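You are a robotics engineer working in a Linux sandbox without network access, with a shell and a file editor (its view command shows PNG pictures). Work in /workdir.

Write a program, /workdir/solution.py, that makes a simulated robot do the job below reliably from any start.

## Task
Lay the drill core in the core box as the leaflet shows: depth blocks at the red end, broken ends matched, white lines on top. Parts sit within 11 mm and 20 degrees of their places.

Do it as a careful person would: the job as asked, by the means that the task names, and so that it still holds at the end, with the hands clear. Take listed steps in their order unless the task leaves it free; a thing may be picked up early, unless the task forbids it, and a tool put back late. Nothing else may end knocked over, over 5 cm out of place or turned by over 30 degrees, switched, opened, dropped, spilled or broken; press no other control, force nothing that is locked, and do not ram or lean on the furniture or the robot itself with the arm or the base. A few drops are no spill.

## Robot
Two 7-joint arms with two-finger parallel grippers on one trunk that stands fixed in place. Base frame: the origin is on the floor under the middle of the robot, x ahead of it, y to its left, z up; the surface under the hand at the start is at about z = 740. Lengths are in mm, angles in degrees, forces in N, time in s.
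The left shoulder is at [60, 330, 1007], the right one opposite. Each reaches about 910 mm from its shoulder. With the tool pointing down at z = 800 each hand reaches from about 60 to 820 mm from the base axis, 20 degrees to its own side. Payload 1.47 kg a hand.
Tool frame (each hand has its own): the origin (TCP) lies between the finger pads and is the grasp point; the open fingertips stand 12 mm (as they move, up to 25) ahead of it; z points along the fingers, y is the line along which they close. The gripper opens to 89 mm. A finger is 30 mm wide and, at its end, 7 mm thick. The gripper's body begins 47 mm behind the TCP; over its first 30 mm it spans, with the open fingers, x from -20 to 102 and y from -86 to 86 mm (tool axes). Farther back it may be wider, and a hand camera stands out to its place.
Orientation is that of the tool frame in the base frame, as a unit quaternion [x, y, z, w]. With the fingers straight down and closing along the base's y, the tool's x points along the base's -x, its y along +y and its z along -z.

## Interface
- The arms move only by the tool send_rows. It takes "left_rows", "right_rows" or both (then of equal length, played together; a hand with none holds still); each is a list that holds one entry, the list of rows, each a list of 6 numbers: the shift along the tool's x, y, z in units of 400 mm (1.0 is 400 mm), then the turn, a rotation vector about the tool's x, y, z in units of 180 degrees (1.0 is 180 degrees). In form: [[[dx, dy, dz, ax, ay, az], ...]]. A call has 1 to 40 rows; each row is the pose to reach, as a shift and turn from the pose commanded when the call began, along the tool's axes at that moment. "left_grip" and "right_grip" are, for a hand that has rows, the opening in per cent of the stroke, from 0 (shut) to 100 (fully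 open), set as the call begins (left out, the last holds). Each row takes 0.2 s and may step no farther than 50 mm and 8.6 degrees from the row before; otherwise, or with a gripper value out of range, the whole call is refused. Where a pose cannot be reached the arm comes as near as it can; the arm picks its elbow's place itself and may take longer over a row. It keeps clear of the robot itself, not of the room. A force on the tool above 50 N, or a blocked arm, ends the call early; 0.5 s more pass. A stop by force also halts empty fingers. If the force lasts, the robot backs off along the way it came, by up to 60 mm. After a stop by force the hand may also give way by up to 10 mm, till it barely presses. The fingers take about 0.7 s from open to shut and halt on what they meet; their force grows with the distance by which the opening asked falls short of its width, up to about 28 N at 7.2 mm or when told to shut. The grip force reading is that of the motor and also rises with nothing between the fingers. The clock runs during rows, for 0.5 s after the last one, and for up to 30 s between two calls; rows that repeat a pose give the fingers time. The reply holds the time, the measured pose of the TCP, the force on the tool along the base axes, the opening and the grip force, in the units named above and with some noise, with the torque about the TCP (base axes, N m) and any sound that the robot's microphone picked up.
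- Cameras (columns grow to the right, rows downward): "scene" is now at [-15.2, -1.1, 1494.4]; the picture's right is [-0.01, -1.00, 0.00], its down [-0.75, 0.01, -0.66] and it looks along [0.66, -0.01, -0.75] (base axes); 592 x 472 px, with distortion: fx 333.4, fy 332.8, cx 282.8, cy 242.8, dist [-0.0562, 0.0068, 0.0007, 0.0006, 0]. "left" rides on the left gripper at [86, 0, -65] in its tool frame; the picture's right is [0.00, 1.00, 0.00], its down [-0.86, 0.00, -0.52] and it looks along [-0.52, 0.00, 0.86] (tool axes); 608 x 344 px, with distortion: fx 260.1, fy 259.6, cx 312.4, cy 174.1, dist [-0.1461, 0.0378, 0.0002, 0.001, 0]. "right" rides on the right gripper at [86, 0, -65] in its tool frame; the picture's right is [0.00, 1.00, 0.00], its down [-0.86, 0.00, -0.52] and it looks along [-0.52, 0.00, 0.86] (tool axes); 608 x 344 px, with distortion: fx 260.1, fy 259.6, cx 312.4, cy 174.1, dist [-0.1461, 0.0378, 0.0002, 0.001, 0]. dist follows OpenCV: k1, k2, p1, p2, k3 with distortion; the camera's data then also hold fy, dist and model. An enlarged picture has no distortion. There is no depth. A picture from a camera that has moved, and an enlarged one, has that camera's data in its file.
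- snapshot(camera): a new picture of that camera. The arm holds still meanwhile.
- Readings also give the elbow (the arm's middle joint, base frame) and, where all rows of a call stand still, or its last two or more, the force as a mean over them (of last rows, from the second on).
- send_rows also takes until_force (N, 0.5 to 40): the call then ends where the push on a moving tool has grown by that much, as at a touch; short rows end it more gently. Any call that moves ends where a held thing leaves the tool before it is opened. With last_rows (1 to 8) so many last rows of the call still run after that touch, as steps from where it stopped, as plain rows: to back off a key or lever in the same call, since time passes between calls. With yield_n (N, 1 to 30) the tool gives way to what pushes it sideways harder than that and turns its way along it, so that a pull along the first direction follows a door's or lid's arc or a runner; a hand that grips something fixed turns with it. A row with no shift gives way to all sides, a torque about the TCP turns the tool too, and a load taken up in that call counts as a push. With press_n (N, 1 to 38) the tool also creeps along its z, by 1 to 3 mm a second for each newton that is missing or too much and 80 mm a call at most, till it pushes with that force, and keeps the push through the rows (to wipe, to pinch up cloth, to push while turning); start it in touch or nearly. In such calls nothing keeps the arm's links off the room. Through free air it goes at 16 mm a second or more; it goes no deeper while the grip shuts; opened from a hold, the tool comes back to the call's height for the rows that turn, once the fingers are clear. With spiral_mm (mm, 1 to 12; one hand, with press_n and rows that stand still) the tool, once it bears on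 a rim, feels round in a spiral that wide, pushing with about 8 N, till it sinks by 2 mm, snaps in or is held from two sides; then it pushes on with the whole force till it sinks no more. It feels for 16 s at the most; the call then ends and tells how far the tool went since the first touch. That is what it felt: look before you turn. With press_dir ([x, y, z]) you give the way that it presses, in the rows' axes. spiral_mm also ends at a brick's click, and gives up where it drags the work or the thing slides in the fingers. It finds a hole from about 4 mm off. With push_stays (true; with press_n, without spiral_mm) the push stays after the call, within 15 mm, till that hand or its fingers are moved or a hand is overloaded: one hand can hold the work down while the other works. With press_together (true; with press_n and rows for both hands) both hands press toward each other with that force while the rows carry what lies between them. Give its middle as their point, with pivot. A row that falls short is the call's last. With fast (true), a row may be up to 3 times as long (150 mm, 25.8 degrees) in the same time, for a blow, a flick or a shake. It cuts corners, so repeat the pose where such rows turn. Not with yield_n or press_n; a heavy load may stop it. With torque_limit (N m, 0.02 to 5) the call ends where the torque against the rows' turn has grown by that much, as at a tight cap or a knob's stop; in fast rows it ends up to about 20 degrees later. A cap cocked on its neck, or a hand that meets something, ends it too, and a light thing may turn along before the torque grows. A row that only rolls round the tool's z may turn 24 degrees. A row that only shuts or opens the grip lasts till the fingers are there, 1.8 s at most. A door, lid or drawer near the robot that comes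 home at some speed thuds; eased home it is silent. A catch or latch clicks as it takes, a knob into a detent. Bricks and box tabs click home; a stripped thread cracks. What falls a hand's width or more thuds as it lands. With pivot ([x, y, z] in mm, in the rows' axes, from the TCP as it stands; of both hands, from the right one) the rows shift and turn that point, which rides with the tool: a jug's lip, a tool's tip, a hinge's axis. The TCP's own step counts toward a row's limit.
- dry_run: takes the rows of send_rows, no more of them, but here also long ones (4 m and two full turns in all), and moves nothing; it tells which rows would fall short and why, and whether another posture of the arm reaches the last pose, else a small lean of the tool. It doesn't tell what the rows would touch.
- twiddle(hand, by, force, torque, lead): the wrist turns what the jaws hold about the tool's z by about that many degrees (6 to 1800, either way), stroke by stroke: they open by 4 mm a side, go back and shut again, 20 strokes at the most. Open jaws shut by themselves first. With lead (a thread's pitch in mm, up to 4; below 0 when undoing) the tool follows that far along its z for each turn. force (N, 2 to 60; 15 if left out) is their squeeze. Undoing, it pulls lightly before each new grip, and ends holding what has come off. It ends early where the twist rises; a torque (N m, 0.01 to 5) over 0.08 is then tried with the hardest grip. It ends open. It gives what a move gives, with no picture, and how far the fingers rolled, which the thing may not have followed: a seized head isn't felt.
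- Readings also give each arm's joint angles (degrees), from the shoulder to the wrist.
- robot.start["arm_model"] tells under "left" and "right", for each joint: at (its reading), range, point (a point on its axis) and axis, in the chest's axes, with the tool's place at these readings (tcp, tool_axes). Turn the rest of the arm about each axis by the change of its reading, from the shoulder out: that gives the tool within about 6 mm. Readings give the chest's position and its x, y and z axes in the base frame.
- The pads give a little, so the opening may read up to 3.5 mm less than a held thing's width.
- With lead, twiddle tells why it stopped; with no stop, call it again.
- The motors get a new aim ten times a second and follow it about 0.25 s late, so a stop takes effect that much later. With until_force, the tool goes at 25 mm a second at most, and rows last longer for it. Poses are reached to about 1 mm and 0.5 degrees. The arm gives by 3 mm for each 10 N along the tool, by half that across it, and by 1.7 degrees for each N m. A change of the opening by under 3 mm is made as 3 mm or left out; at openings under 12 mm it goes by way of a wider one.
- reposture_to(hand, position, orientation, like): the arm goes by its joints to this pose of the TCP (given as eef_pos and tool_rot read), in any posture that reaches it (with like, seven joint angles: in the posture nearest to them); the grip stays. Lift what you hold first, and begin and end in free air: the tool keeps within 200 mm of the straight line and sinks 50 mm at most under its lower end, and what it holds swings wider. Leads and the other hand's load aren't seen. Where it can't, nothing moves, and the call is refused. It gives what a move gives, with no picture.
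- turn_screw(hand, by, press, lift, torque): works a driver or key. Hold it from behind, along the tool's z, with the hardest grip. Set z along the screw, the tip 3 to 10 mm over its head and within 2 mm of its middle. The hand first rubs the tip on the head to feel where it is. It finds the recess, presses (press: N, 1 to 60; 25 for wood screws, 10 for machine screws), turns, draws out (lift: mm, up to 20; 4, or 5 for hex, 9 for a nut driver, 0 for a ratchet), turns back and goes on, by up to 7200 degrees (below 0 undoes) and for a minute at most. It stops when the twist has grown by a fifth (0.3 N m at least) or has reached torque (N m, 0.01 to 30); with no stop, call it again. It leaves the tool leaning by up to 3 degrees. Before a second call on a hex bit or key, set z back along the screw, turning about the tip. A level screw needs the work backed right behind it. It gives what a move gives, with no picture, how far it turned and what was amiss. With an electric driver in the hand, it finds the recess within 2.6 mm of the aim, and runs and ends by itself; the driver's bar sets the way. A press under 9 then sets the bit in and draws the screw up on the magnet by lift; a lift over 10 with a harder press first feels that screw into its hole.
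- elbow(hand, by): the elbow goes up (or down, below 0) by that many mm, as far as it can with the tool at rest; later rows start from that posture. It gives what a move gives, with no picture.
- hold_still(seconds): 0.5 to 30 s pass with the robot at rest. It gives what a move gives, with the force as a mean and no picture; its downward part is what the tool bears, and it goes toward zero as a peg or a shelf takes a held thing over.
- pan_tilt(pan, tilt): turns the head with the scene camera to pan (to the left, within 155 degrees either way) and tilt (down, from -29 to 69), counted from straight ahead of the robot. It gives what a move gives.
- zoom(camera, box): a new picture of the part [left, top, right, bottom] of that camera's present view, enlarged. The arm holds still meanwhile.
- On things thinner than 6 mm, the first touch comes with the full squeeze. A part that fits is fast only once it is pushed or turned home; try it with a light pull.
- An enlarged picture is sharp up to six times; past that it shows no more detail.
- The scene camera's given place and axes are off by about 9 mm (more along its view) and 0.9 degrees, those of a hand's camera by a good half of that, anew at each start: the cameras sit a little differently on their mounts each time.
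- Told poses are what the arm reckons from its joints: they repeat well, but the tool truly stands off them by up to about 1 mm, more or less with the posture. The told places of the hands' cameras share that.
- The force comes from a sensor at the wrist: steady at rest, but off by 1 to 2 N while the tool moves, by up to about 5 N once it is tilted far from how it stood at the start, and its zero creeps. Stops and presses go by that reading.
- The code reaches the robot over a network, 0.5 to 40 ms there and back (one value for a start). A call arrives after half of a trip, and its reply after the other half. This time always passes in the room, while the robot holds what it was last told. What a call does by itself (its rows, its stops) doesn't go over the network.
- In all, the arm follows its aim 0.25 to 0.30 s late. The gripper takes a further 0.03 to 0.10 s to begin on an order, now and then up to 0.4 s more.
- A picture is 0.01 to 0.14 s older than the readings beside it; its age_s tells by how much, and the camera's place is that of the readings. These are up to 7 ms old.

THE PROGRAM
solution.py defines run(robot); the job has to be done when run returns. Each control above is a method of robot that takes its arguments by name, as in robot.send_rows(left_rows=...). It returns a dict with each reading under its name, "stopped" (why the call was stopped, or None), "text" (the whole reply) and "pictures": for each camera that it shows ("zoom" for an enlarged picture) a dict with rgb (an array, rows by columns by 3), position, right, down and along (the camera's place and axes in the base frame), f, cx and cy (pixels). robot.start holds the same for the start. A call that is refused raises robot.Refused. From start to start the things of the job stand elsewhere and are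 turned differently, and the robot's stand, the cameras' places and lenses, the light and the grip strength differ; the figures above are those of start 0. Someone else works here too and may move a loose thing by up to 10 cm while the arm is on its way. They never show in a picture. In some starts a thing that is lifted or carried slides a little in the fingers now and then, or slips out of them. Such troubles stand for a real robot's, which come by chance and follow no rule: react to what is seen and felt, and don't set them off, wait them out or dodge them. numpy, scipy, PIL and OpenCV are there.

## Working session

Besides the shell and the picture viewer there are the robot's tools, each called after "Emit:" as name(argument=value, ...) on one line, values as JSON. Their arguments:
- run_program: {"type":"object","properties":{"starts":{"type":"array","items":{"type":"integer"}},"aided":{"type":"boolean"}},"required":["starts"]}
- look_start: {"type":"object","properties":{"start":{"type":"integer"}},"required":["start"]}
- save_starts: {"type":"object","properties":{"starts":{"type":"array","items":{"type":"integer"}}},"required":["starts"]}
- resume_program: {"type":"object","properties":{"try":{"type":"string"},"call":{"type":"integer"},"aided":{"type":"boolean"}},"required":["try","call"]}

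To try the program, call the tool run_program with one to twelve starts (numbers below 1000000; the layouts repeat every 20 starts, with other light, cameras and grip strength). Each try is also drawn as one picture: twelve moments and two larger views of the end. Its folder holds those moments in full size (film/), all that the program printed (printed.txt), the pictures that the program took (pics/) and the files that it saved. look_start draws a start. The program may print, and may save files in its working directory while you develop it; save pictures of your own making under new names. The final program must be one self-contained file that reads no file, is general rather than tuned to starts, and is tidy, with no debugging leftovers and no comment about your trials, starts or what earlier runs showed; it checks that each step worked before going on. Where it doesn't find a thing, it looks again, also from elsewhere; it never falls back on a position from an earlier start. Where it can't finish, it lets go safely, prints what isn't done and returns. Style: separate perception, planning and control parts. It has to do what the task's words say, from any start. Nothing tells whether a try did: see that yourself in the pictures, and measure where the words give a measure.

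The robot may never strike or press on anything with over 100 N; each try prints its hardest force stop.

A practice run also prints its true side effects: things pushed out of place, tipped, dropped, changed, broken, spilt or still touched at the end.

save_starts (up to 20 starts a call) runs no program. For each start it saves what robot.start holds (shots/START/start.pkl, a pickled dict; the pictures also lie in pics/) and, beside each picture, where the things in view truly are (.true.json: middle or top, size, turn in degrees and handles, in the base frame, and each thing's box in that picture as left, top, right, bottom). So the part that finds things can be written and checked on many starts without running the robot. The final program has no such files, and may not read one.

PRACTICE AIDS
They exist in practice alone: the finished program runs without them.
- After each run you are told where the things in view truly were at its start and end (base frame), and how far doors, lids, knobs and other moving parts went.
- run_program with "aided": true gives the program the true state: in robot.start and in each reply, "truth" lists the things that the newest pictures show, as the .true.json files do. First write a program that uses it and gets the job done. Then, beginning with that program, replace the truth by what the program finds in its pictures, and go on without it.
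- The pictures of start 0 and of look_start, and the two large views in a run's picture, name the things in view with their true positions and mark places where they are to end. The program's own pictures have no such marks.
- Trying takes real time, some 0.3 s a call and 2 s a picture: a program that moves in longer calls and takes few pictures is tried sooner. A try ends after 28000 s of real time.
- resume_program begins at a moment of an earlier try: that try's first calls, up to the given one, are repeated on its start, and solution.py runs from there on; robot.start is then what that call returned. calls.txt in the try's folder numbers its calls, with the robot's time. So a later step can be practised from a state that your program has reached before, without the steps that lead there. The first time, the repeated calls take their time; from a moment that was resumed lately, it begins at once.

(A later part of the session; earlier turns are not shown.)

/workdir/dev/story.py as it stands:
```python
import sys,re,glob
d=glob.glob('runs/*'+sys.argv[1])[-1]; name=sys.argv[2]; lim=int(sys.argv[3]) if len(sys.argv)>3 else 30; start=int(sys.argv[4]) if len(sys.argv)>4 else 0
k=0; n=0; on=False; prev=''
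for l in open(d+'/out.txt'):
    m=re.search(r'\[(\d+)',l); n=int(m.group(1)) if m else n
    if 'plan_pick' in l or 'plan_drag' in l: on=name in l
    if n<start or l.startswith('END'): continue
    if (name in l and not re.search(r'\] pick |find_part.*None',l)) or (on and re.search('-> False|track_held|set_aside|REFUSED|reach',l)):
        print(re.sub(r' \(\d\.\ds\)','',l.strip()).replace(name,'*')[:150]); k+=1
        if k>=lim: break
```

```bash
cd /workdir && cat src/e_job.py
```

```text
# ======================================================================================
# The job
# ======================================================================================
SCENE_TILES = ((610, 0), (480, 330), (480, -330), (780, 330), (780, -330), (380, 0))
HAND_TILES = grid((400, 580, 760), (0, 220, -220, 440, -440), TABLE)
Move = namedtuple("Move", "outcome plan")


class Stuck(Exception):
    """The job can't go on."""


def is_hopeless(moves):
    outcomes = [move.outcome for move in moves]
    return len(moves) >= 24 or outcomes.count("sought") >= 2 or outcomes.count("dragged") >= 6


class Job:
    def __init__(self, robot):
        self.world, self.head = World(), Head(robot)
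        self.arms = {side: Arm(robot, side) for side in SIDES}
        self.held = None        # (arm, part, grasp) while a part is in a hand

    # ---- getting about ----------------------------------------------------------------
    def go(self, arm, goal, opening=None):
        load = [part_solid(self.held[1], self.held[2].pose.inv)] if self.held and self.held[0] is arm else []
        path = plan_path(self.world, arm.side, arm.pose, goal, opening or arm.opening, load)
        return arm.follow(path + [goal], opening)

    def straighten(self, arm):
        if arm.is_twisted and self.go(arm, ready_pose(arm.side)):
            arm.reposture(ready_pose(arm.side))

    def travel(self, arm, goal, opening=None):
        """Go to a pose through free air; where a twisted arm falls short, straighten it and go again."""
        if self.go(arm, goal, opening):
            return True
        if arm.stopped or not arm.is_twisted:
            return False
        self.straighten(arm)
        return not arm.stopped and self.go(arm, goal, opening)

    def park(self, arm):
        for _ in range(2):
            if not arm.is_at(park_pose(arm.side)):
                self.straighten(arm)
                if not self.travel(arm, park_pose(arm.side)):
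                    arm.move(arm.pose.shifted(40.0 * Z))

    def park_both(self):
        for arm in self.arms.values():
            self.park(arm)

    def use(self, side):
        """The arm of a side, with the other one out of its way."""
        for arm in self.arms.values():
            if arm.side != side:
                self.park(arm)
        self.straighten(self.arms[side])
        return self.arms[side]

    def pictures_from(self, arm, poses):
        pictures = []
        for pose in poses:
            self.travel(arm, pose, STROKE)
            pictures.append(arm.look())
        return pictures

    # ---- finding things ---------------------------------------------------------------
    def find_fixtures(self):
        """Find the box, the leaflet and the racks with the scene camera; its view is left on them."""
        world, box = self.world, None
        for pan, tilt in ((0, 52), (0, 42), (12, 48), (-12, 48)):
            view = self.head.look(pan, tilt)
            balance([view])
            box, world.leaflet = find_box([view]), find_leaflet([view]) or world.leaflet
            if box and world.leaflet:
                break
        if box is None:
            raise Stuck("the core box was not found")
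        world.racks = [rack for rack in (find_rack([view], s) for s in SIDES.values()) if rack]
        world.note_box(box)

    def calibrate(self, arm):
        for _ in range(2):
            box = calibrate_hand(self.pictures_from(arm, box_views(arm.side, self.world.box)), self.world.box)
            if box:
                return self.world.note_box(box)
            self.park(arm)
            self.find_fixtures()
        raise Stuck(f"the {arm.side} hand's camera did not make out the core box")

    def survey(self):
        world, views = self.world, {}
        for side, arm in self.arms.items():
            arm.reposture(ready_pose(side))
            self.park(arm)
        self.find_fixtures()
        for side in SIDES:
            arm = self.use(side)
            self.calibrate(arm)
            views[side] = self.pictures_from(arm, side_views(side))
        self.park_both()
        apparent = find_box([self.head.look()]) or world.box
        calibrate_scene(self.head.zoom(world.box.p), apparent, world.box)
        world.leaflet = find_leaflet([self.head.view]) or world.leaflet
        if world.leaflet:
            world.leaflet = refine_leaflet([self.head.view, *views["left"], *views["right"]], world)
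        world.racks = [rack for rack in (find_rack([self.head.view], s) for s in SIDES.values()) if rack]
        for least_support in (0.75, 0.55):
            for part in sorted(world.parts, key=lambda part: part.is_block):
                if part.pose is None:
                    finds = [find_part(views[side], world, part, (640, s * 380), 280, least_support, False)
                             for side, s in SIDES.items()]
                    found = max(filter(None, finds), key=merit, default=None)
                    world.note_part(part, found and found.pose)
        for part in world.parts:
            if part.pose is None:
                self.locate(part)

    def places_to_look(self, part, last_seen):
        """Where the part was last, then where the scene camera shows it, then all over the table."""
        if last_seen is not None:
            yield last_seen
        self.park_both()
        finds = (find_part([self.head.zoom(tile)], self.world, part, tile, 200) for tile in SCENE_TILES)
        for found in sorted(filter(None, finds), key=lambda found: -found.support)[:3]:
            yield found.pose.p
        middle = self.world.box.p if last_seen is None else last_seen
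        yield from sorted(HAND_TILES, key=lambda tile: np.linalg.norm(tile - middle))

    def locate(self, part, last_seen=None, side=None):
        """Search for a part with the hands' cameras."""
        self.world.note_part(part, None)
        for point in self.places_to_look(part, last_seen):
            own = "left" if point[1] > 0 else "right"
            arm = self.use(side if side and abs(point[1]) < 150 else own)
            pictures = self.pictures_from(arm, close_views(self.world, arm.side, point))
            if pictures and self.find_among_neighbours(part, point, pictures):
                return

    def find_among_neighbours(self, part, point, pictures):
        """Note where a part lies near a point, and where those round it are that it may have knocked."""
        world = self.world
        around = [other for other in world.parts if other.pose and np.linalg.norm((other.pose.p - point)[:2]) < 130]
        unsure = {other: other.pose for other in around if not self.check(other, pictures)}
        for other in unsure:
            world.note_part(other, None)
        for other, pose in unsure.items():
            found = find_part(pictures, world, other, pose.p, 80, CLEAR_SUPPORT)
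            world.note_part(other, found and found.pose)
        found = find_part(pictures, world, part, point, 160)
        world.note_part(part, found and found.pose)
        for other, pose in unsure.items():
            world.note_part(other, other.pose or pose)
        return found is not None

    def check(self, part, pictures):
        """Note the part's pose if the pictures show it about where it was."""
        pose = track_lying(pictures, self.world, part)
        if pose:
            self.world.note_part(part, pose)
        return pose is not None

    def check_box(self, arm, picture):
        """Note the box's pose from above it, or seek it anew if it has been moved."""
        load = [part_solid(self.held[1], arm.pose @ self.held[2].pose.inv)] if self.held else []
        box = track_box(picture, self.world, load)
        if box:
            self.world.note_box(box)
        else:
            self.park_both()
            self.find_fixtures()
        return box is not None

    def inspect(self):
        """Look over the box with the hands clear, and closer at any part that seems out of place."""
        self.park_both()
        picture = self.head.zoom(self.world.box.p)
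        if not track_box(picture, self.world):
            self.find_fixtures()
        for part in self.world.parts:
            if part.laid:
                pose = track_lying([picture], self.world, part)
                if pose is None or not near(pose, part.pose, 5.0, 12.0):
                    self.locate(part, part.pose.p)

    # ---- moving a part ----------------------------------------------------------------
    def reach_over(self, part, plan):
        return self.travel(self.use(plan.side), above(approach(part.pose, plan.grasp)), plan.grasp.opening)

    def lies_as_planned(self, part, plan, looks):
        """Look at a part from above it; seek it if it has gone, or if the last of these `looks` disagreed too."""
        def agrees():
            return part.pose is not None and near(part.pose, planned, 6.0, 9.0 + 3.0 * looks)

        planned = part.pose
        if self.check(part, [self.arms[plan.side].look()]) and (agrees() or looks % 2 == 0):
            return agrees()
        self.locate(part, planned.p, plan.side)
        return agrees() and self.reach_over(part, plan)

    def pick(self, arm, part, grasp):
        """Grasp a part from above it and lift it.  False if the grasp did not come off."""
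        tool = approach(part.pose, grasp)
        arm.move(above(tool, 34.0))
        arm.feel([(tool, 5.0)], 5.0)
        if np.linalg.norm(arm.pose.p - tool.p) < 4.5:
            arm.grip(0.0)
            if arm.is_holding and arm.opening < grasp.width + 5.0:
                self.held = arm, part, settled(part, grasp, arm.pose, arm.opening)
                self.world.note_part(part, None)
                arm.move(above(arm.pose), 20.0)
                return True
            arm.grip(grasp.opening)
        arm.move(above(tool), 20.0)
        return False

    def carry(self, plan):
        """Bring the held part to the plan's target and let it go there.  False if it is not let go."""
        arm, part, grasp = self.held
        for _ in range(3):
            if not near(grasp.pose, plan.grasp.pose, 8.0, 6.0):
                plan = plan_release(self.world, part, arm.side, grasp)
            target = plan and (seat(self.world, part)[0] if plan.final else plan.target)
            if not (target and arm.is_holding and self.travel(arm, above(target @ grasp.pose)) and arm.is_holding):
                return False
            picture = arm.look()
            seen = track_held(picture, part, arm.pose, grasp.pose)
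            grasp = grasp._replace(pose=seen or grasp.pose)
            self.held = arm, part, grasp
            ready = near(grasp.pose, plan.grasp.pose, 8.0, 6.0) and (not plan.final or self.check_box(arm, picture))
            if ready and (self.lower_into_box(picture) if plan.final else self.lower_onto(target)):
                self.let_go(in_doubt=seen is None)
                return True
        return False

    def lower_into_box(self, picture):
        """Let the held part down into its channel by feel; if it doesn't get there, rise again."""
        arm, part, grasp = self.held
        load = part_solid(part, arm.pose @ grasp.pose.inv)
        picture.blinds.append(load)
        for other in self.world.parts:
            if other.laid and abs(other.place.p - part.place.p)[1] < 1 and near(other.pose, load.pose, 130.0, 180.0):
                self.check(other, [picture])
        entry, rest = (pose @ grasp.pose for pose in seat(self.world, part))
        arm.move(above(entry, 46.0))
        if arm.is_holding:
            arm.feel([(above(entry, 9.0), 5.0), (above(rest, 7.0), 2.5), (above(rest, -4.0), 1.5)], 3.0)
        if 5.0 < arm.pose.p[2] - rest.p[2] < 11.0 and arm.is_holding:
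            back = arm.pose.shifted(self.world.box.R[:, 0])
            arm.move(back)
            arm.feel([(back.at_height(rest.p[2] - 4.0), 1.5)], 5.0)
        if arm.pose.p[2] - rest.p[2] <= 5.5 and arm.is_holding:
            return True
        arm.move(arm.pose.at_height(entry.p[2] + HOVER), 20.0)
        return False

    def lower_onto(self, target):
        """Let the held part down by feel; an early touch is felt for a second time."""
        arm, _, grasp = self.held
        tool = target @ grasp.pose
        for force in (3.0, 5.0):
            if arm.is_holding and arm.pose.p[2] > tool.p[2] + 6.0:
                arm.feel([(above(tool, 6.0), 5.0), (above(tool, -10.0), 2.0)], force)
        return arm.is_holding

    def let_go(self, in_doubt):
        """Release the part where it stands, and see how it has come to lie."""
        (arm, part, grasp), self.held = self.held, None
        pose = arm.pose @ grasp.pose.inv
        self.world.note_part(part, grounded(self.world, part, pose, 8.0) or pose)
        arm.release()
        if in_doubt or not self.check(part, [arm.look()]):
            self.locate(part, pose.p, arm.side)

    def set_aside(self):
        """Put the held part down on a free spot as it hangs; if it has slipped out, find it."""
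        arm, part, grasp = self.held
        if arm.is_holding:
            pose = Pose(R=arm.pose.R) @ grasp.pose.inv
            spots = free_spots(self.world.obstacles()) or [arm.pose.p]
            target = Pose((*spots[0][:2], TABLE + np.abs(pose.R[2]) @ part.half), pose.R)
            if not self.travel(arm, above(target @ grasp.pose)):
                target = (arm.pose @ grasp.pose.inv).at_height(target.p[2])
            if arm.is_holding and self.lower_onto(target):
                return self.let_go(in_doubt=True)
        self.held, fell_at = None, (arm.pose @ grasp.pose.inv).p
        arm.move(arm.pose.at_height(max(arm.pose.p[2], TABLE + 125.0)), 20.0)
        self.locate(part, fell_at, arm.side)

    def drag(self, part, plan):
        """Bear lightly on top of a part with shut fingers, and draw it along."""
        arm = self.use(plan.side)
        if self.travel(arm, above(plan.tool), 0.0):
            arm.move(above(plan.tool, 20.0))
            arm.feel([(above(plan.tool, -10.0), 2.5)], 3.0)
            if arm.stopped:
                arm.wipe(plan.way, 6.0)
            arm.move(above(arm.pose), 20.0)
        self.locate(part, part.pose.p + plan.way / 2, arm.side)

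    def advance(self, part, moves):
        """Make the next move with a part, in the light of the earlier ones, and tell how it went."""
        if part.pose is None:
            self.locate(part)
            return Move("sought", None)
        outcomes = [move.outcome for move in moves if move.outcome != "looked"]
        failed = [move.plan for move in moves if move.outcome in ("missed", "lost")]
        plan = None if outcomes[-2:] == ["missed", "missed"] else plan_pick(self.world, part, failed)
        if plan is None:
            plan = plan_drag(self.world, part, [move.plan for move in moves if move.outcome == "dragged"])
            if plan is None:
                self.locate(part, part.pose.p)
                return Move("sought", None)
            self.drag(part, plan)
            return Move("dragged", plan)
        if not self.reach_over(part, plan):
            return Move("missed", plan)
        looks = len(list(itertools.takewhile(lambda move: move.outcome == "looked", reversed(moves))))
        if not self.lies_as_planned(part, plan, looks):
            return Move("looked", plan)
        if not self.pick(self.arms[plan.side], part, plan.grasp):
            self.locate(part, part.pose.p, plan.side)
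            return Move("missed", plan)
        if not self.carry(plan):
            self.set_aside()
            self.inspect()
            return Move("lost", plan)
        return Move("carried", plan)

    def work(self):
        self.survey()
        for _ in range(3):
            moves = {part: [] for part in self.world.parts}
            while part := next_part(self.world, [part for part in moves if is_hopeless(moves[part])]):
                moves[part].append(self.advance(part, moves[part]))
            self.inspect()
            if all(is_done(part) for part in self.world.parts):
                break

    def finish(self):
        if self.held:
            self.set_aside()
        self.park_both()


def run(robot):
    job = Job(robot)
    for step in (job.work, job.finish):
        try:
            step()
        except (Stuck, robot.Refused) as problem:
            print("Stopped:", problem)
    left_over = [part.name for part in job.world.parts if not is_done(part)]
    print("Not in place: " + ", ".join(left_over) if left_over else "The core is laid.")
```

```bash
cd /workdir && ls runs | tail -20 && cat dev/short.py && cat dev/inject.py && python dev/story.py 019_start39 "brown-tan piece" 60 | head -80
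```

```text
014_start27
014_start32
014_start33
014_start35
014_start36
014_start38
014_start39
015_start41
015_start43
016_start32
017_start32
018_start35
019_start23
019_start25
019_start35
019_start36
019_start39
019_start44
019_start46
019_start48


def _short():
    """for resumed runs: lift the hands first; stop once the first part that is handled has been laid"""
    adv, sur = Job.advance, Job.survey
    state = {}
    def advance(self, part, moves):
        state.setdefault(part, 0)
        if sum(map(is_done, state)) >= 2 or len(moves) > 14: raise Stuck("short test over")
        return adv(self, part, moves)
    def survey(self):
        for arm in self.arms.values():
            arm.move(arm.pose.at_height(max(arm.pose.p[2], 930)))
            self.go(arm, ready_pose(arm.side))
        sur(self)
    Job.advance, Job.survey = advance, survey
_short()


def _inject(chance=0.3, most=5):
    state = {}
    carry = Job.carry
    def carry2(self, plan):
        rng = state.setdefault("rng", np.random.default_rng(int(abs(sum(_R[0].start["left_joint angles"])) * 100 + _R[0].start["pictures"]["scene"]["rgb"].sum()) % 100000))
        arm, part, grasp = self.held
        if arm.is_holding and state.get("n", 0) < most and rng.random() < chance * (1.5 if part.is_block else 1):
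            state["n"] = state.get("n", 0) + 1
            goal = above((seat(self.world, part)[0] if plan.final else plan.target) @ grasp.pose)
            path = plan_path(self.world, arm.side, arm.pose, goal, arm.opening, [part_solid(part, grasp.pose.inv)]) + [goal] * 2
            k = int(rng.integers(1, len(path)))
            arm.follow(path[:k])
            if arm.is_holding and not arm.stopped:
                print("[%d] INJECT drop of %s at %s (%d/%d)" % (_R[0]._n, part.name, arm.pose.p, k, len(path)))
                arm.follow(sweep(arm.side, arm.pose, path[k], 45.0, 8.0)[-1:] + path[k + 1:k + 3], arm.opening + 8)
                arm.grip(0.0)
        return carry(self, plan)
    Job.carry = carry2
_inject()
[35] find_part * -> F(<[ 520.3 -408.5  764.2] y-103 t0> 0.88 218)
[49] plan_pick * -> T(35 right [89.9 28.   0. ] w35/57 a0 final)
[52] track_lying * -> <[ 520.3 -409.1  763.5] y-103 t0>
[57] INJECT drop of * at [ 554.6 -298.4  857.6] (4/19)
[59 t131] set_aside
[60 t132] locate * [ 585.6 -200.3  834.4] right
[65] find_part * -> F(<[ 580.3 -303.1  764.3] y-103 t47> 0.82 171)
[67] plan_pick * -> None
[67] plan_drag * -> D(5 right [ 582.1 -302.2  806.3] [45.  0. -0.] way [-18.  -31.2   0. ])
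[67 t148] drag * D(5 right [ 582.1 -302.2  806.3] [45.  0. -0.] way [-18.  -31.2   0. ])
[74 t167] locate * [ 571.3 -318.7  764.3] right
[78] find_part * -> F(<[ 579.7 -304.6  763.5] y-104 t47> 0.77 229)
[78] plan_pick * -> None
[78] plan_drag * -> D(25 right [ 584.8 -303.7  809.4] [ 0. 25. -0.] way [-18.  -31.2   0. ])
[78 t174] drag * D(25 right [ 584.8 -303.7  809.4] [ 0. 25. -0.] way [-18.  -31.2   0. ])
[83 t193] locate * [ 570.7 -320.2  763.5] right
[87] find_part * -> F(<[ 579.7 -305.3  763.5] y-103 t46> 0.76 230)
[87] plan_pick * -> None
[87] plan_drag * -> D(2 right [ 578.8 -303.7  805.5] [90.  0. -0.] way [ -0. -36.   0.])
[87 t199] drag * D(2 right [ 578.8 -303.7  805.5] [90.  0. -0.] way [ -0. -36.   0.])
[93 t222] locate * [ 579.7 -323.3  763.5] right
[99] find_part * -> F(<[ 579.5 -305.7  763.5] y-103 t46> 0.74 234)
[99] plan_pick * -> None
[99] plan_drag * -> D(25 right [ 584.6 -304.8  809.4] [ 0. 25. -0.] way [-18.  -31.2   0. ])
[99 t233] drag * D(25 right [ 584.6 -304.8  809.4] [ 0. 25. -0.] way [-18.  -31.2   0. ])
[104 t251] locate * [ 570.5 -321.3  763.5] right
[110] find_part * -> F(<[ 579.5 -305.9  763.3] y-103 t46> 0.75 228)
[110] plan_pick * -> None
[110] plan_drag * -> D(2 right [ 578.6 -304.3  805.1] [90.  0. -0.] way [ -0. -36.   0.])
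[110 t262] drag * D(2 right [ 578.6 -304.3  805.1] [90.  0. -0.] way [ -0. -36.   0.])
[116 t284] locate * [ 579.5 -323.9  763.3] right
[122] find_part * -> F(<[ 579.3 -307.5  763.4] y-103 t46> 0.74 234)
[122] plan_pick * -> None
[122] plan_drag * -> D(25 right [ 584.4 -306.6  809.4] [ 0. 25. -0.] way [-18.  -31.2   0. ])
[122 t296] drag * D(25 right [ 584.4 -306.6  809.4] [ 0. 25. -0.] way [-18.  -31.2   0. ])
[127 t315] locate * [ 570.3 -323.   763.4] right
[133] find_part * -> F(<[ 579.2 -307.2  763.2] y-103 t46> 0.73 230)
[160] track_lying * -> <[ 579.4 -307.8  763.5] y-103 t46>
[386] track_lying * -> <[ 579.8 -307.4  763.6] y-103 t44>
[397] track_lying * -> <[ 579.9 -307.3  763.3] y-103 t45>
[409] track_lying * -> <[ 579.8 -307.7  763.1] y-103 t44>
[421] track_lying * -> <[ 579.6 -307.6  763.2] y-103 t45>
[650] plan_pick * -> T(46 right [ 45.   0. -30.] w35/57 a0 <[400.    0.  757.4] y-135 t0>)
[652] track_lying * -> <[ 579.8 -307.8  763.6] y-103 t46>
[658] track_held [ 0.6 -0.5  0.4] [-0.  0. -0.]
[663] track_lying * -> <[400.9   0.4 757.5] y-135 t0>
[663] plan_pick * -> T(2 left [-90.   0.  -0.] w35/57 a0 final)
[666] track_lying * -> <[400.6   0.1 757.6] y-135 t0>
[672] track_held [-0.2 -0.4  0.8] [-0.  0. -0.]
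[678] track_lying * -> <[681.4 109.  769.6] y-90 t0>
[680] track_lying * -> <[683.  110.3 769.3] y-90 t0>
```

```bash
cd /workdir && cat src/b2_look.py src/b3_track.py
```

```text
# ======================================================================================
# Perception: the search for things by their colours
# ======================================================================================
def tints(rgb):
    logs = np.log(rgb + 8.0)
    return np.stack([logs[..., 0] - logs[..., 1], logs[..., 1] - logs[..., 2], logs.mean(-1)], -1)


def balance(pictures):
    """Take the camera's colour cast from the bare table in front of the robot."""
    bare = grid(np.arange(320, 480, 8), np.arange(-180, 181, 8), TABLE)
    seen = np.vstack([tints(sample(p.rgb, p.project(bare[p.shows(bare)]))) for p in pictures])
    seen = seen[(np.abs(seen[:, :2]).max(1) < 0.2) & (seen[:, 2] > 4.0)]
    if len(seen) > 20:
        pictures[0].camera.cast = np.float32(np.median(seen, 0) - COLOURS["table"][0])


def mismatch(seen, colour):
    mean, spread = np.float32(COLOURS[colour])
    return np.sum(((seen - mean) / spread) ** 2, -1)


def tint_map(picture):
    """The picture's tints with the white lines taken out; these get a colour map of their own."""
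    if "tints" not in picture.maps:
        smooth = cv2.GaussianBlur(picture.rgb, (0, 0), 0.9)
        plain = cv2.morphologyEx(smooth, cv2.MORPH_OPEN, cv2.getStructuringElement(cv2.MORPH_ELLIPSE, (7, 7)))
        lines = cv2.dilate(np.clip((smooth - plain).min(-1) / 30 - 0.2, 0, 1), np.ones((3, 3)))
        picture.maps["line"] = (0.3 + 0.7 * cv2.GaussianBlur(lines, (0, 0), 1.5)) * clear_map(picture)
        picture.maps["tints"] = tints(plain) - picture.camera.cast
    return picture.maps["tints"]


def colour_map(picture, colour):
    """For each pixel, how likely it is of that colour rather than of the background's."""
    seen = tint_map(picture)
    if colour not in picture.maps:
        likeness = {name: np.exp(-0.5 * mismatch(seen, name)) for name in {colour, *BACKGROUND}}
        picture.maps[colour] = likeness[colour] / (sum(likeness.values()) + 0.04) * clear_map(picture)
    return picture.maps[colour]


def clear_map(picture):
    """One where the picture shows the scene, zero at its rim and behind the fingers."""
    if "clear" not in picture.maps:
        clear = np.zeros(picture.rgb.shape[:2], np.float32)
        clear[1:-1, 1:-1] = 1
        for blind in picture.blinds:
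            corners = picture.project(blind.pose @ (grid((-1, 1), (-1, 1), (-1, 1)) * blind.half))
            cv2.fillConvexPoly(clear, cv2.convexHull(corners.astype(np.int32)), 0)
        picture.maps["clear"] = clear
    return picture.maps["clear"]


# A patch of one colour on a thing: points on it and points just beside it, with their normals.
# Points on it count where they face the camera, those beside it where they lie past its flank.
Patch = namedtuple("Patch", "colour on on_normals beside beside_normals")


def flat_patch(colour, on, normal, beside):
    return Patch(colour, on, np.broadcast_to(normal, on.shape), beside, np.zeros(beside.shape))


def border(half_x, half_y, z):
    side = np.linspace(-0.9, 0.9, 7)
    return np.vstack([grid(side * half_x, (-half_y, half_y), z), grid((-half_x, half_x), side * half_y, z)])


BOX_SKIN = [flat_patch("wood", grid(np.linspace(-150, 172, 6), (-93, -31, 31, 93), DIVIDER), Z,
                       border(BOX_OUTER + 25, BOX_SIDE + 25, DIVIDER)),
            flat_patch("paint", grid(-174, np.linspace(-92, 92, 7), WALL), Z, border(BOX_OUTER + 25, BOX_SIDE + 25, 0))]
RACK_SKIN = [flat_patch("black", np.vstack([border(112, 88, RACK_TOP), grid((-70, 0, 70), (-35, 35), RACK_TOP)]), Z,
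                        border(135, 110, RACK_TOP))]
LEAFLET_TURN = np.array([LEAFLET_UP, Y, np.cross(LEAFLET_UP, Y)])
LEAFLET_SKIN = [flat_patch("paper", (border(142, 200, 0) + 152 * X) @ LEAFLET_TURN, LEAFLET_TURN[2],
                           (border(166, 226, 0) + 152 * X) @ LEAFLET_TURN)]


def skin_of(part):
    if part.is_block:
        cube = grid(*[(-1, -0.55, 0.55, 1)] * 3)
        faces, edges = (cube[(np.abs(cube) == 1).sum(1) == k] for k in (1, 2))
        return [Patch(part.colours[0], faces * BLOCK_HALF, np.trunc(faces),
                      edges * BLOCK_HALF + 4 * np.trunc(edges), unit(np.trunc(edges)))]
    skin, angles = [], np.radians(np.arange(22.5, 360, 45))
    for end, s in enumerate((-1, 1)):
        near, far = part.seam[0] + s * 5, s * (part.half[0] - 3 - 10 * abs(part.slopes[end]))
        on = on_mantle(np.linspace(near, far, 3)[:, None], angles).reshape(-1, 3)
        normals = unit(on * (0, 1, 1))
        past = on_mantle(s * (part.half[0] + 6 + RADIUS * abs(part.slopes[end])), angles[::2])
        skin.append(Patch(part.colours[end], on, normals, np.vstack([on + 6 * normals, past]),
                          np.vstack([normals, 0 * past])))
    stripe = on_mantle(np.linspace(-1, 1, 8) * (part.half[0] - 4), 0.0)
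    return skin + [flat_patch("line", stripe, Z, stripe[:0])]


def colour_score(pictures, skin, places, turns):
    """How well the pictures' colours suit a thing at each of many poses, from 0 to 1."""
    def share(colour, points, normals, weigh):
        hits = seen = whole = 0.0
        for picture in pictures:
            weights = weigh(np.einsum("nij,ni->nj", turns, unit(picture.eye - places)) @ normals.T)
            pixels = picture.project(places[:, None] + points @ turns.transpose(0, 2, 1))
            hits += np.sum(weights * sample(colour_map(picture, colour), pixels), 1)
            seen += np.sum(weights * sample(clear_map(picture), pixels), 1)
            whole += weights.sum(1)
        return hits / (0.75 * seen + 0.25 * whole + 1e-3)

    each = [share(p.colour, p.on, p.on_normals, lambda facing: np.maximum(facing - 0.2, 0))
            * (1 - 0.6 * share(p.colour, p.beside, p.beside_normals, lambda facing: np.exp(-(facing / 0.4) ** 2)))
            for p in skin]
    return np.prod(each, 0) ** (1 / len(skin))


def distinct(places, turns, scores, count, apart):
    """The best poses that lie apart or are turned differently."""
    chosen, scores = [], scores.copy()
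    while len(chosen) < count and scores.max() > 0:
        k = scores.argmax()
        chosen.append(k)
        alike = np.einsum("nij,ij->n", turns, turns[k]) > 1 + 2 * np.cos(np.radians(32))
        scores[alike & (np.linalg.norm(places - places[k], axis=1) < apart)] = 0
    return chosen


def search(pictures, skin, places, turns, spread, count):
    """The likeliest poses of a thing by colour: from a grid, then by steps within `spread`."""
    places, turns = np.repeat(places, len(turns), 0), np.tile(turns, (len(places), 1, 1))
    best = distinct(places, turns, colour_score(pictures, skin, places, turns), count, 3 * spread[0])
    places, turns, random = places[best], turns[best], np.random.default_rng(0)
    if not best:
        return []
    for scale in np.geomspace(1.0, 0.15, 7):
        steps = random.normal(size=(len(best), 50, 6)) * spread * scale
        steps[:, 0] = 0
        places = (places[:, None] + steps[..., :3]).reshape(-1, 3)
        places[:, 2] = np.maximum(places[:, 2], TABLE)
        turns = Rotation.from_rotvec(steps[..., 3:].reshape(-1, 3), True).as_matrix() @ np.repeat(turns, 50, 0)
        scores = colour_score(pictures, skin, places, turns)
        keep = scores.reshape(-1, 50).argmax(1) + 50 * np.arange(len(best))
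        places, turns, scores = places[keep], turns[keep], scores[keep]
    return [(scores[k], Pose(places[k], turns[k])) for k in distinct(places, turns, scores, count, spread[0])]


def yaws(start, stop, step):
    return np.array([turn(yaw * Z) for yaw in np.arange(start, stop, step)])


def find_fixture(pictures, skin, outline, xs, ys, turns):
    """The box, a rack or the leaflet: something large that stands on the table."""
    guesses = search(pictures, skin, grid(np.arange(*xs, 18), np.arange(*ys, 18), TABLE), turns, (9, 9, 0, 0, 0, 4), 8)
    fits = [fit(pictures, outline, pose, (10, 10, 3, 0.5, 0.5, 3), (10, 6, 3, 2))
            for score, pose in guesses if score > 0.25]
    best = max(fits, key=merit, default=None)
    return flat_pose(*best.pose.p[:2], TABLE, best.pose.yaw) if best and best.support > 0.3 else None


def find_box(pictures):
    return find_fixture(pictures, BOX_SKIN, box_outline, (420, 800), (-230, 230), yaws(0, 360, 12))


def find_rack(pictures, side):
    return find_fixture(pictures, RACK_SKIN, rack_outline, (380, 720), sorted((side * 220, side * 500)), yaws(0, 180, 10))


def find_leaflet(pictures):
    return find_fixture(pictures, LEAFLET_SKIN, leaflet_outline, (650, 980), (-200, 200), yaws(-30, 31, 6))


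def colours_match(pictures, part, pose, blinds):
    """Do the part's colours suit its visible surface about as well as any other part's?"""
    doubts = []
    for patch in skin_of(part)[:len(part.colours)]:
        points, normals = pose @ patch.on, patch.on_normals @ pose.R.T
        seen = np.vstack([sample(tint_map(p), p.project(points))[
            p.shows(points, blinds) & (np.sum(unit(p.eye - points) * normals, 1) > 0.4)] for p in pictures])
        if len(seen) > 1:
            typical = np.median(seen, 0)
            doubts.append(mismatch(typical, patch.colour) - min(12.0, *(mismatch(typical, c) for c in PART_COLOURS)))
    return max(doubts, default=np.inf) < 6.0


def colour_spots(pictures, part, middle, reach, taken):
    """Clusters of free places round a point at which the part's colours show, the likeliest first."""
    steps = np.arange(-reach, reach + 1, 7.0)
    places = grid(middle[0] + steps, middle[1] + steps, TABLE + np.array([20.0, 32.0, 48.0, 64.0]))
    ring = on_mantle(0, np.radians(np.arange(0, 360, 45)))[:, ::-1]
    hint = 0.0
    for picture in pictures:
        near, far = (picture.project(places[:, None] + size * ring) for size in (0.7, 2.6))
        maps = [colour_map(picture, colour) for colour in part.colours]
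        hint += np.prod([sample(m, near).mean(1) * (1 - 0.9 * sample(m, far).mean(1)) for m in maps], 0)
    likely = np.argsort(-hint)[:3000]
    likely = likely[hint[likely] > max(0.01, 0.12 * hint.max())]
    for thing in taken:
        likely = likely[thing.distance(places[likely]) > 6.0]
    places, spots = places[likely], []
    while len(places) and len(spots) < 5:
        close = np.linalg.norm((places - places[0])[:, :2], axis=1) < 40.0
        spots.append(places[close][:120])
        places = places[~close]
    return spots


def rolls(part, pose):
    """The poses of a piece that its colours don't tell apart, the nearest first."""
    angles = [0] if part.is_block else sorted(range(-150, 181, 30), key=abs)
    return [pose @ Pose(R=turn(angle * X)) for angle in angles]


def attitudes(part):
    """The ways that a part can lie on something flat, and those in which it leans."""
    if part.is_block:
        return (np.vstack([yaws(0, 180, 20) @ turn(90 * axis) for axis in (0 * Z, X, Y)]),
                np.vstack([yaws(0, 360, 30) @ turn(tip * axis) for axis in (X, Y) for tip in (30, 60)]))
    return (np.vstack([yaws(0, 360, 20), [turn(90 * Y), turn(-90 * Y)]]),
            np.vstack([yaws(0, 360, 24) @ turn(pitch * Y) for pitch in (-62, -30, 30, 62)]))


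def find_part(pictures, world, part, middle, reach, least_support=0.55, may_lean=True):
    """The fit of a part up to `reach` from a point of the table, or None."""
    def checked(start):
        result = fit(pictures, outline_of(part), start, (6, 6, 6, 12, 8, 10), (10, 6, 3, 2), blinds)
        plausible = (result.count > 25 and all(thing.distance(result.pose.p) > 3.0 for thing in taken)
                     and colours_match(pictures, part, result.pose, blinds))
        return result if plausible else result._replace(support=0.0)

    def is_clear(result):
        return result.support > 0.8 and result.count > 60

    fits, taken = [], world.obstacles(but=part)
    spots = colour_spots(pictures, part, middle, reach, taken)
    for turns, places in itertools.product(attitudes(part)[:1 + may_lean], spots):
        blinds = nearby(taken, places[0])
        guesses = search(pictures, skin_of(part), places, turns, (4, 4, 4, 5, 5, 8), 10)
        starts = [pose if part.is_block else upright(pose) for score, pose in guesses
                  if score > max(0.15, 0.6 * guesses[0][0])]
        for first in sorted(map(checked, starts), key=lambda result: -result.support)[:3]:
            if first.support > 0.2:
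                fits += [checked(start) for start in rolls(part, first.pose)]
                if part.is_block and not any(map(is_clear, fits)):
                    fits += [checked(Pose(first.pose.p, R)) for R in turns]
        if any(map(is_clear, fits)):
            break
    best = max(fits, key=merit, default=None)
    if best is None or best.support < least_support:
        return None
    return best._replace(pose=read_label(pictures, part, best.pose, nearby(taken, best.pose.p)))


def nearby(solids, point):
    return [s for s in solids if s.distance(point) < 110.0]


LABEL_FACE = grid(np.arange(-10, 10.1, 0.5), np.arange(-17, 17.1, 0.5), BLOCK_HALF[2]).reshape(69, 41, 3).swapaxes(0, 1)


def label_print(text):
    canvas, font = np.zeros((123, 207), np.float32), (cv2.FONT_HERSHEY_SIMPLEX, 2.45)
    (width, height), _ = cv2.getTextSize(text, *font, 7)
    cv2.putText(canvas, text, ((207 - width) // 2 + 2, (123 + height) // 2 - 2), *font, 1.0, 7)
    return cv2.GaussianBlur(cv2.resize(canvas, (69, 41), interpolation=cv2.INTER_AREA), (0, 0), 1.2)[5:-5, 3:-3]


def read_label(pictures, part, pose, blinds):
    """Of a block's four poses with the same outline, the one that has its label the right way."""
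    def agreement(option):
        score = 0.03 * option.R[2, 2] + (0.03 * np.trace(part.pose.R.T @ option.R) if part.pose else 0.0)
        for picture in pictures:
            face = option @ LABEL_FACE
            if (unit(picture.eye - face[20, 34]) @ option.R[:, 2] > 0.3
                    and picture.shows(face[8:-8:4, 4:-4:4], blinds).mean() > 0.85):
                seen = cv2.GaussianBlur(sample(picture.rgb.max(-1), picture.project(face)), (0, 0), 1.0)
                ink = cv2.morphologyEx(seen, cv2.MORPH_BLACKHAT, np.ones((13, 13)))
                score += cv2.matchTemplate(ink, label_print(part.label), cv2.TM_CCOEFF_NORMED).max() - 0.45
        return score

    if not part.is_block:
        return pose
    return max((pose @ Pose(R=turn(180 * axis)) for axis in (0 * Z, X, Y, Z)), key=agreement)


# ======================================================================================
# Perception: calibration, and a closer look at things whose pose is roughly known
# ======================================================================================
MOUNT_SPREAD = (6, 6, 10, 0.8, 0.8, 0.8)
CLEAR_SUPPORT = 0.75


def calibrate_hand(pictures, guess):
    """Find the box's pose and the hand camera's error together, from views all round the box."""
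    balance(pictures)
    for offset in sorted(grid((0, -24, 24), (0, -18, 18, -36, 36), 0), key=np.linalg.norm):
        pictures[0].camera.mount, start = Pose(), guess @ Pose(offset)
        result = fit(pictures, box_outline, start, (10, 10, 0.7, 0.1, 0.1, 2), (14, 10, 7, 4, 2, 2),
                     box_walls(start), MOUNT_SPREAD)
        if result.support > 0.7:
            return result.pose
    return None


def calibrate_scene(picture, apparent, box):
    """Correct the scene camera so that the box shows where the hands have found it."""
    picture.camera.mount = Pose(R=turn_between(picture.told.inv @ apparent.p, picture.told.inv @ box.p))
    fit([picture], box_outline, box, np.full(6, 0.03), (20, 12, 7, 4, 2), box_walls(box), MOUNT_SPREAD)


def refine_leaflet(pictures, world):
    fits = [fit(pictures, leaflet_outline, world.leaflet @ Pose(offset), (10, 10, 1, 0.1, 0.1, 3), (14, 9, 6, 3, 2),
                box_solids(world.box)) for offset in grid((-8, 0, 8), (-8, 0, 8), 0)]
    pose = max(fits, key=merit).pose
    return flat_pose(*pose.p[:2], TABLE, pose.yaw)


def track_box(picture, world, load=()):
    """The box's pose if it is about where it was, else None."""
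    blinds = box_walls(world.box) + [part_solid(p, p.pose) for p in world.parts if p.pose] + list(load)
    result = fit([picture], box_outline, world.box, (2, 2, 1.5, 0.2, 0.2, 0.7), (10, 6, 3, 2), blinds)
    return result.pose if result.support > 0.5 else None


def track(pictures, part, starts, spread, axes, blinds):
    """The best fit of a part from some starting poses; a later one has to be clearly better."""
    best, pixels_per_mm = Fit(starts[0], 0.0, 0), pictures[0].focal[0] / np.linalg.norm(pictures[0].eye - starts[0].p)
    reaches = np.geomspace(max(6.0, 5.5 * pixels_per_mm), 2.0, 5).round()
    for start in starts:
        result = fit(pictures, outline_of(part), start, spread, reaches, blinds, axes=axes)
        needed = 0.0 if angle_between(start.R, starts[0].R) < 1.0 else 0.66
        if result.count > 20 and result.support > max(needed, best.support + 0.06):
            best = result
        if best.support > CLEAR_SUPPORT:
            break
    return best


def levelled(part, pose):
    """The pose laid flat on a face, and its height then; None unless it nearly lies so."""
    normal, height = max(part.faces, key=lambda face: face[0] @ pose.R[2])
    flat = Pose(pose.p, turn_between(pose.R @ normal, Z) @ pose.R)
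    return (flat, height) if angle_between(flat.R, pose.R) < 7.0 else None


def grounded(world, part, pose, gap):
    """The pose flat on the ground under it, if it is within `gap` of that; else None."""
    flat, ground = levelled(part, pose), world.ground(pose)
    return flat[0].at_height(ground + flat[1]) if flat and abs(pose.p[2] - ground - flat[1]) < gap else None


def track_lying(pictures, world, part):
    """The pose of a part that lies about where it was, else None."""
    pose = grounded(world, part, part.pose, 4.5)
    spread = (5, 5, 0.8, 1 if part.is_block else 8, 1, 5) if pose else (4, 4, 3, 8, 6, 6)
    pose = pose or part.pose
    axes = np.eye(3) if part.is_block else upright(pose).R
    starts = [pose.shifted(axes @ step) for step in (0 * X, 4 * X, -4 * X, 4 * Y, -4 * Y)] + rolls(part, pose)[1:3]
    blinds = nearby(world.obstacles(but=part), pose.p)
    pose, support, _ = track(pictures, part, starts, spread, axes, blinds)
    if support < (0.55 if colours_match(pictures, part, pose, blinds) else CLEAR_SUPPORT):
        return None
    flat = levelled(part, pose)
    return read_label(pictures, part, flat[0] if flat else pose, blinds)


def track_held(picture, part, tool, grasp):
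    """The tool's pose in the frame of the part that it holds; None if the part isn't made out."""
    pose, line = tool @ grasp.inv, tool.R[:, 1]
    along = tool.R[:, 0] if part.is_block else pose.R[:, 0]
    axes = np.stack([along, line, np.cross(along, line)], 1)
    starts = [Pose(pose.p - slide * Z, turn(pitch * line) @ pose.R)
              for pitch in (0, 15, -15, 30, -30) for slide in (0, 5, 11, 17, 23)]
    starts[2:2] = rolls(part, pose)[1:5]
    starts += [pose.shifted(s * shift * along) for shift in np.arange(8.0, part.half[0] + 12, 8.0) for s in (1, -1)]
    seen, support, _ = track([picture], part, starts, (3, 0.7, 4, 1 if part.is_block else 8, 4, 1), axes, ())
    if support < 0.5:
        return None
    return Pose(seen.p, pose.R if angle_between(seen.R, pose.R) < 6.0 else seen.R).inv @ tool
```

```bash
cd /workdir && python dev/pics.py 019_start39:62,65,75,78 && cat dev/pics.py && cat dev/t_plan.py | head -60; cat dev/eval.py
```

```text
"""pics.py run:call run:call ... -> montage of the picture taken at (or just after) each call"""
from data import *
ims=[]
for a in sys.argv[1:]:
    d,ns=a.split(':'); d=glob.glob('runs/*'+d)[-1] if not os.path.exists(d) else d; S=shots(d)
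    for n in ns.split(','):
        s=next(s for s in S if s['n']>=int(n)); im=cv2.imread(s['file']); im=cv2.resize(im,(608,344)) if s['key'] in('left','right') else cv2.resize(im,None,fx=min(608/im.shape[1],344/im.shape[0]),fy=min(608/im.shape[1],344/im.shape[0]))
        im=cv2.copyMakeBorder(im,0,344-im.shape[0],0,608-im.shape[1],0); cv2.putText(im,'%s #%d %s'%(d[5:],s['n'],s['cam']),(5,18),0,.55,(0,255,255),2); ims.append(im)
mont(ims,3,'v/a.png')
from truth import *
def make_world(d):
    S=list(replay(d)); cams={k:Camera() for k in('left','right','scene')}
    wide=pic(S[0],cams); balance([wide]); w=World(); w.box=S[0]['box']; app=find_box([wide])
    a, b = (unit(wide.told.inv @ pose.p) for pose in (app, w.box)); wide.camera.mount = Pose(R=turn(np.degrees(np.cross(a, b))))
    w.leaflet=find_leaflet([wide]); w.racks=[r for r in(find_rack([wide],k) for k in(1,-1)) if r]
    if '011' in d:
        cams=cameras(d); cams['scene'].mount=Pose(*CAL[d,'scene'][:2]); P=[pic(S[k],cams) for k in(0,10,11,16,17)]; l=w.leaflet; w.leaflet=refine_leaflet(P,w); print(l.p,w.leaflet.p,round(w.leaflet.yaw,1),round(fit(P,leaflet_outline,w.leaflet,np.full(6,.01),(2,),box_solids(w.box)).support,2))
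    for p,q in zip(w.parts,PARTS): p.pose=S[10]['poses'][q]
    return w
def steps(w,p,n=6):
    out=[]
    for k in range(n):
        t0=time.time(); t=plan_pick(w,p,[])
        if t is None: return out+['NONE']
        a=hand_angles((p.pose@t.grasp.pose).R).round().astype(int); b=hand_angles((t.target@t.grasp.pose).R).round().astype(int)
        out.append('%s%s%s>%s c%d %.0fs'%(t.side[0],'F' if t.final else 'R',a.tolist(),b.tolist(),t.cost,time.time()-t0))
        w.note_part(p,t.target)
        if t.final: break
    return out
if __name__=='__main__':
    for d in RUNS+sorted(glob.glob('runs/011_*')):
        w=make_world(d); t0=time.time(); odd=[]
        for p in w.parts:
            o=steps(w,p)
            if o[0]=='NONE' or int(o[0].split(' c')[1].split()[0])>45: odd.append((p.name.split()[0],*o))
        print(d[9:],len(w.racks),'%.0fs'%(time.time()-t0),*odd)
"""summary of runs: anomalies in the trace and, if aided, the true end errors"""
from truth import *
import re
SHOW=('INJECT','plan_drag','locate','set_aside','Traceback','Error','REFUSED','Stopped','Not in','left the tool; the commanded pose','sound','track_held None','track_box  -> None','plan_release','-> False','reach','blocked','plan_pick.*None','find_fixtures')
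for d in sorted(glob.glob('runs/%s*'%sys.argv[1]),key=lambda d:int(d.split('start')[1])):
    if len(sys.argv)>2 and d.split('start')[1] not in sys.argv[2:]: continue
    T=open(d+'/out.txt').read().split('\n')
    ends=[l for l in T if l.startswith('END')]
    e=[[float(x) for x in re.findall(r'-?\d+\.\d*',l.split('<')[0])] for l in ends]; e=np.array([x for x in e if len(x)==4])
    print('==',d,[l for l in T if l.startswith('time')],T[-2][:100],'| relays',sum('lower_onto' in l for l in T),'| own x %.1f..%.1f y %.1f z %.1f a %.1f'%(e[:,0].min(),e[:,0].max(),*np.abs(e[:,1:]).max(0)) if len(e) else '')
    for l in T[3:]:
        if any(re.search(w,l) for w in SHOW) and '[4 t' not in l or ('follow' in l and 'stopped in row' not in l): print('   ',l.strip()[:170])
```

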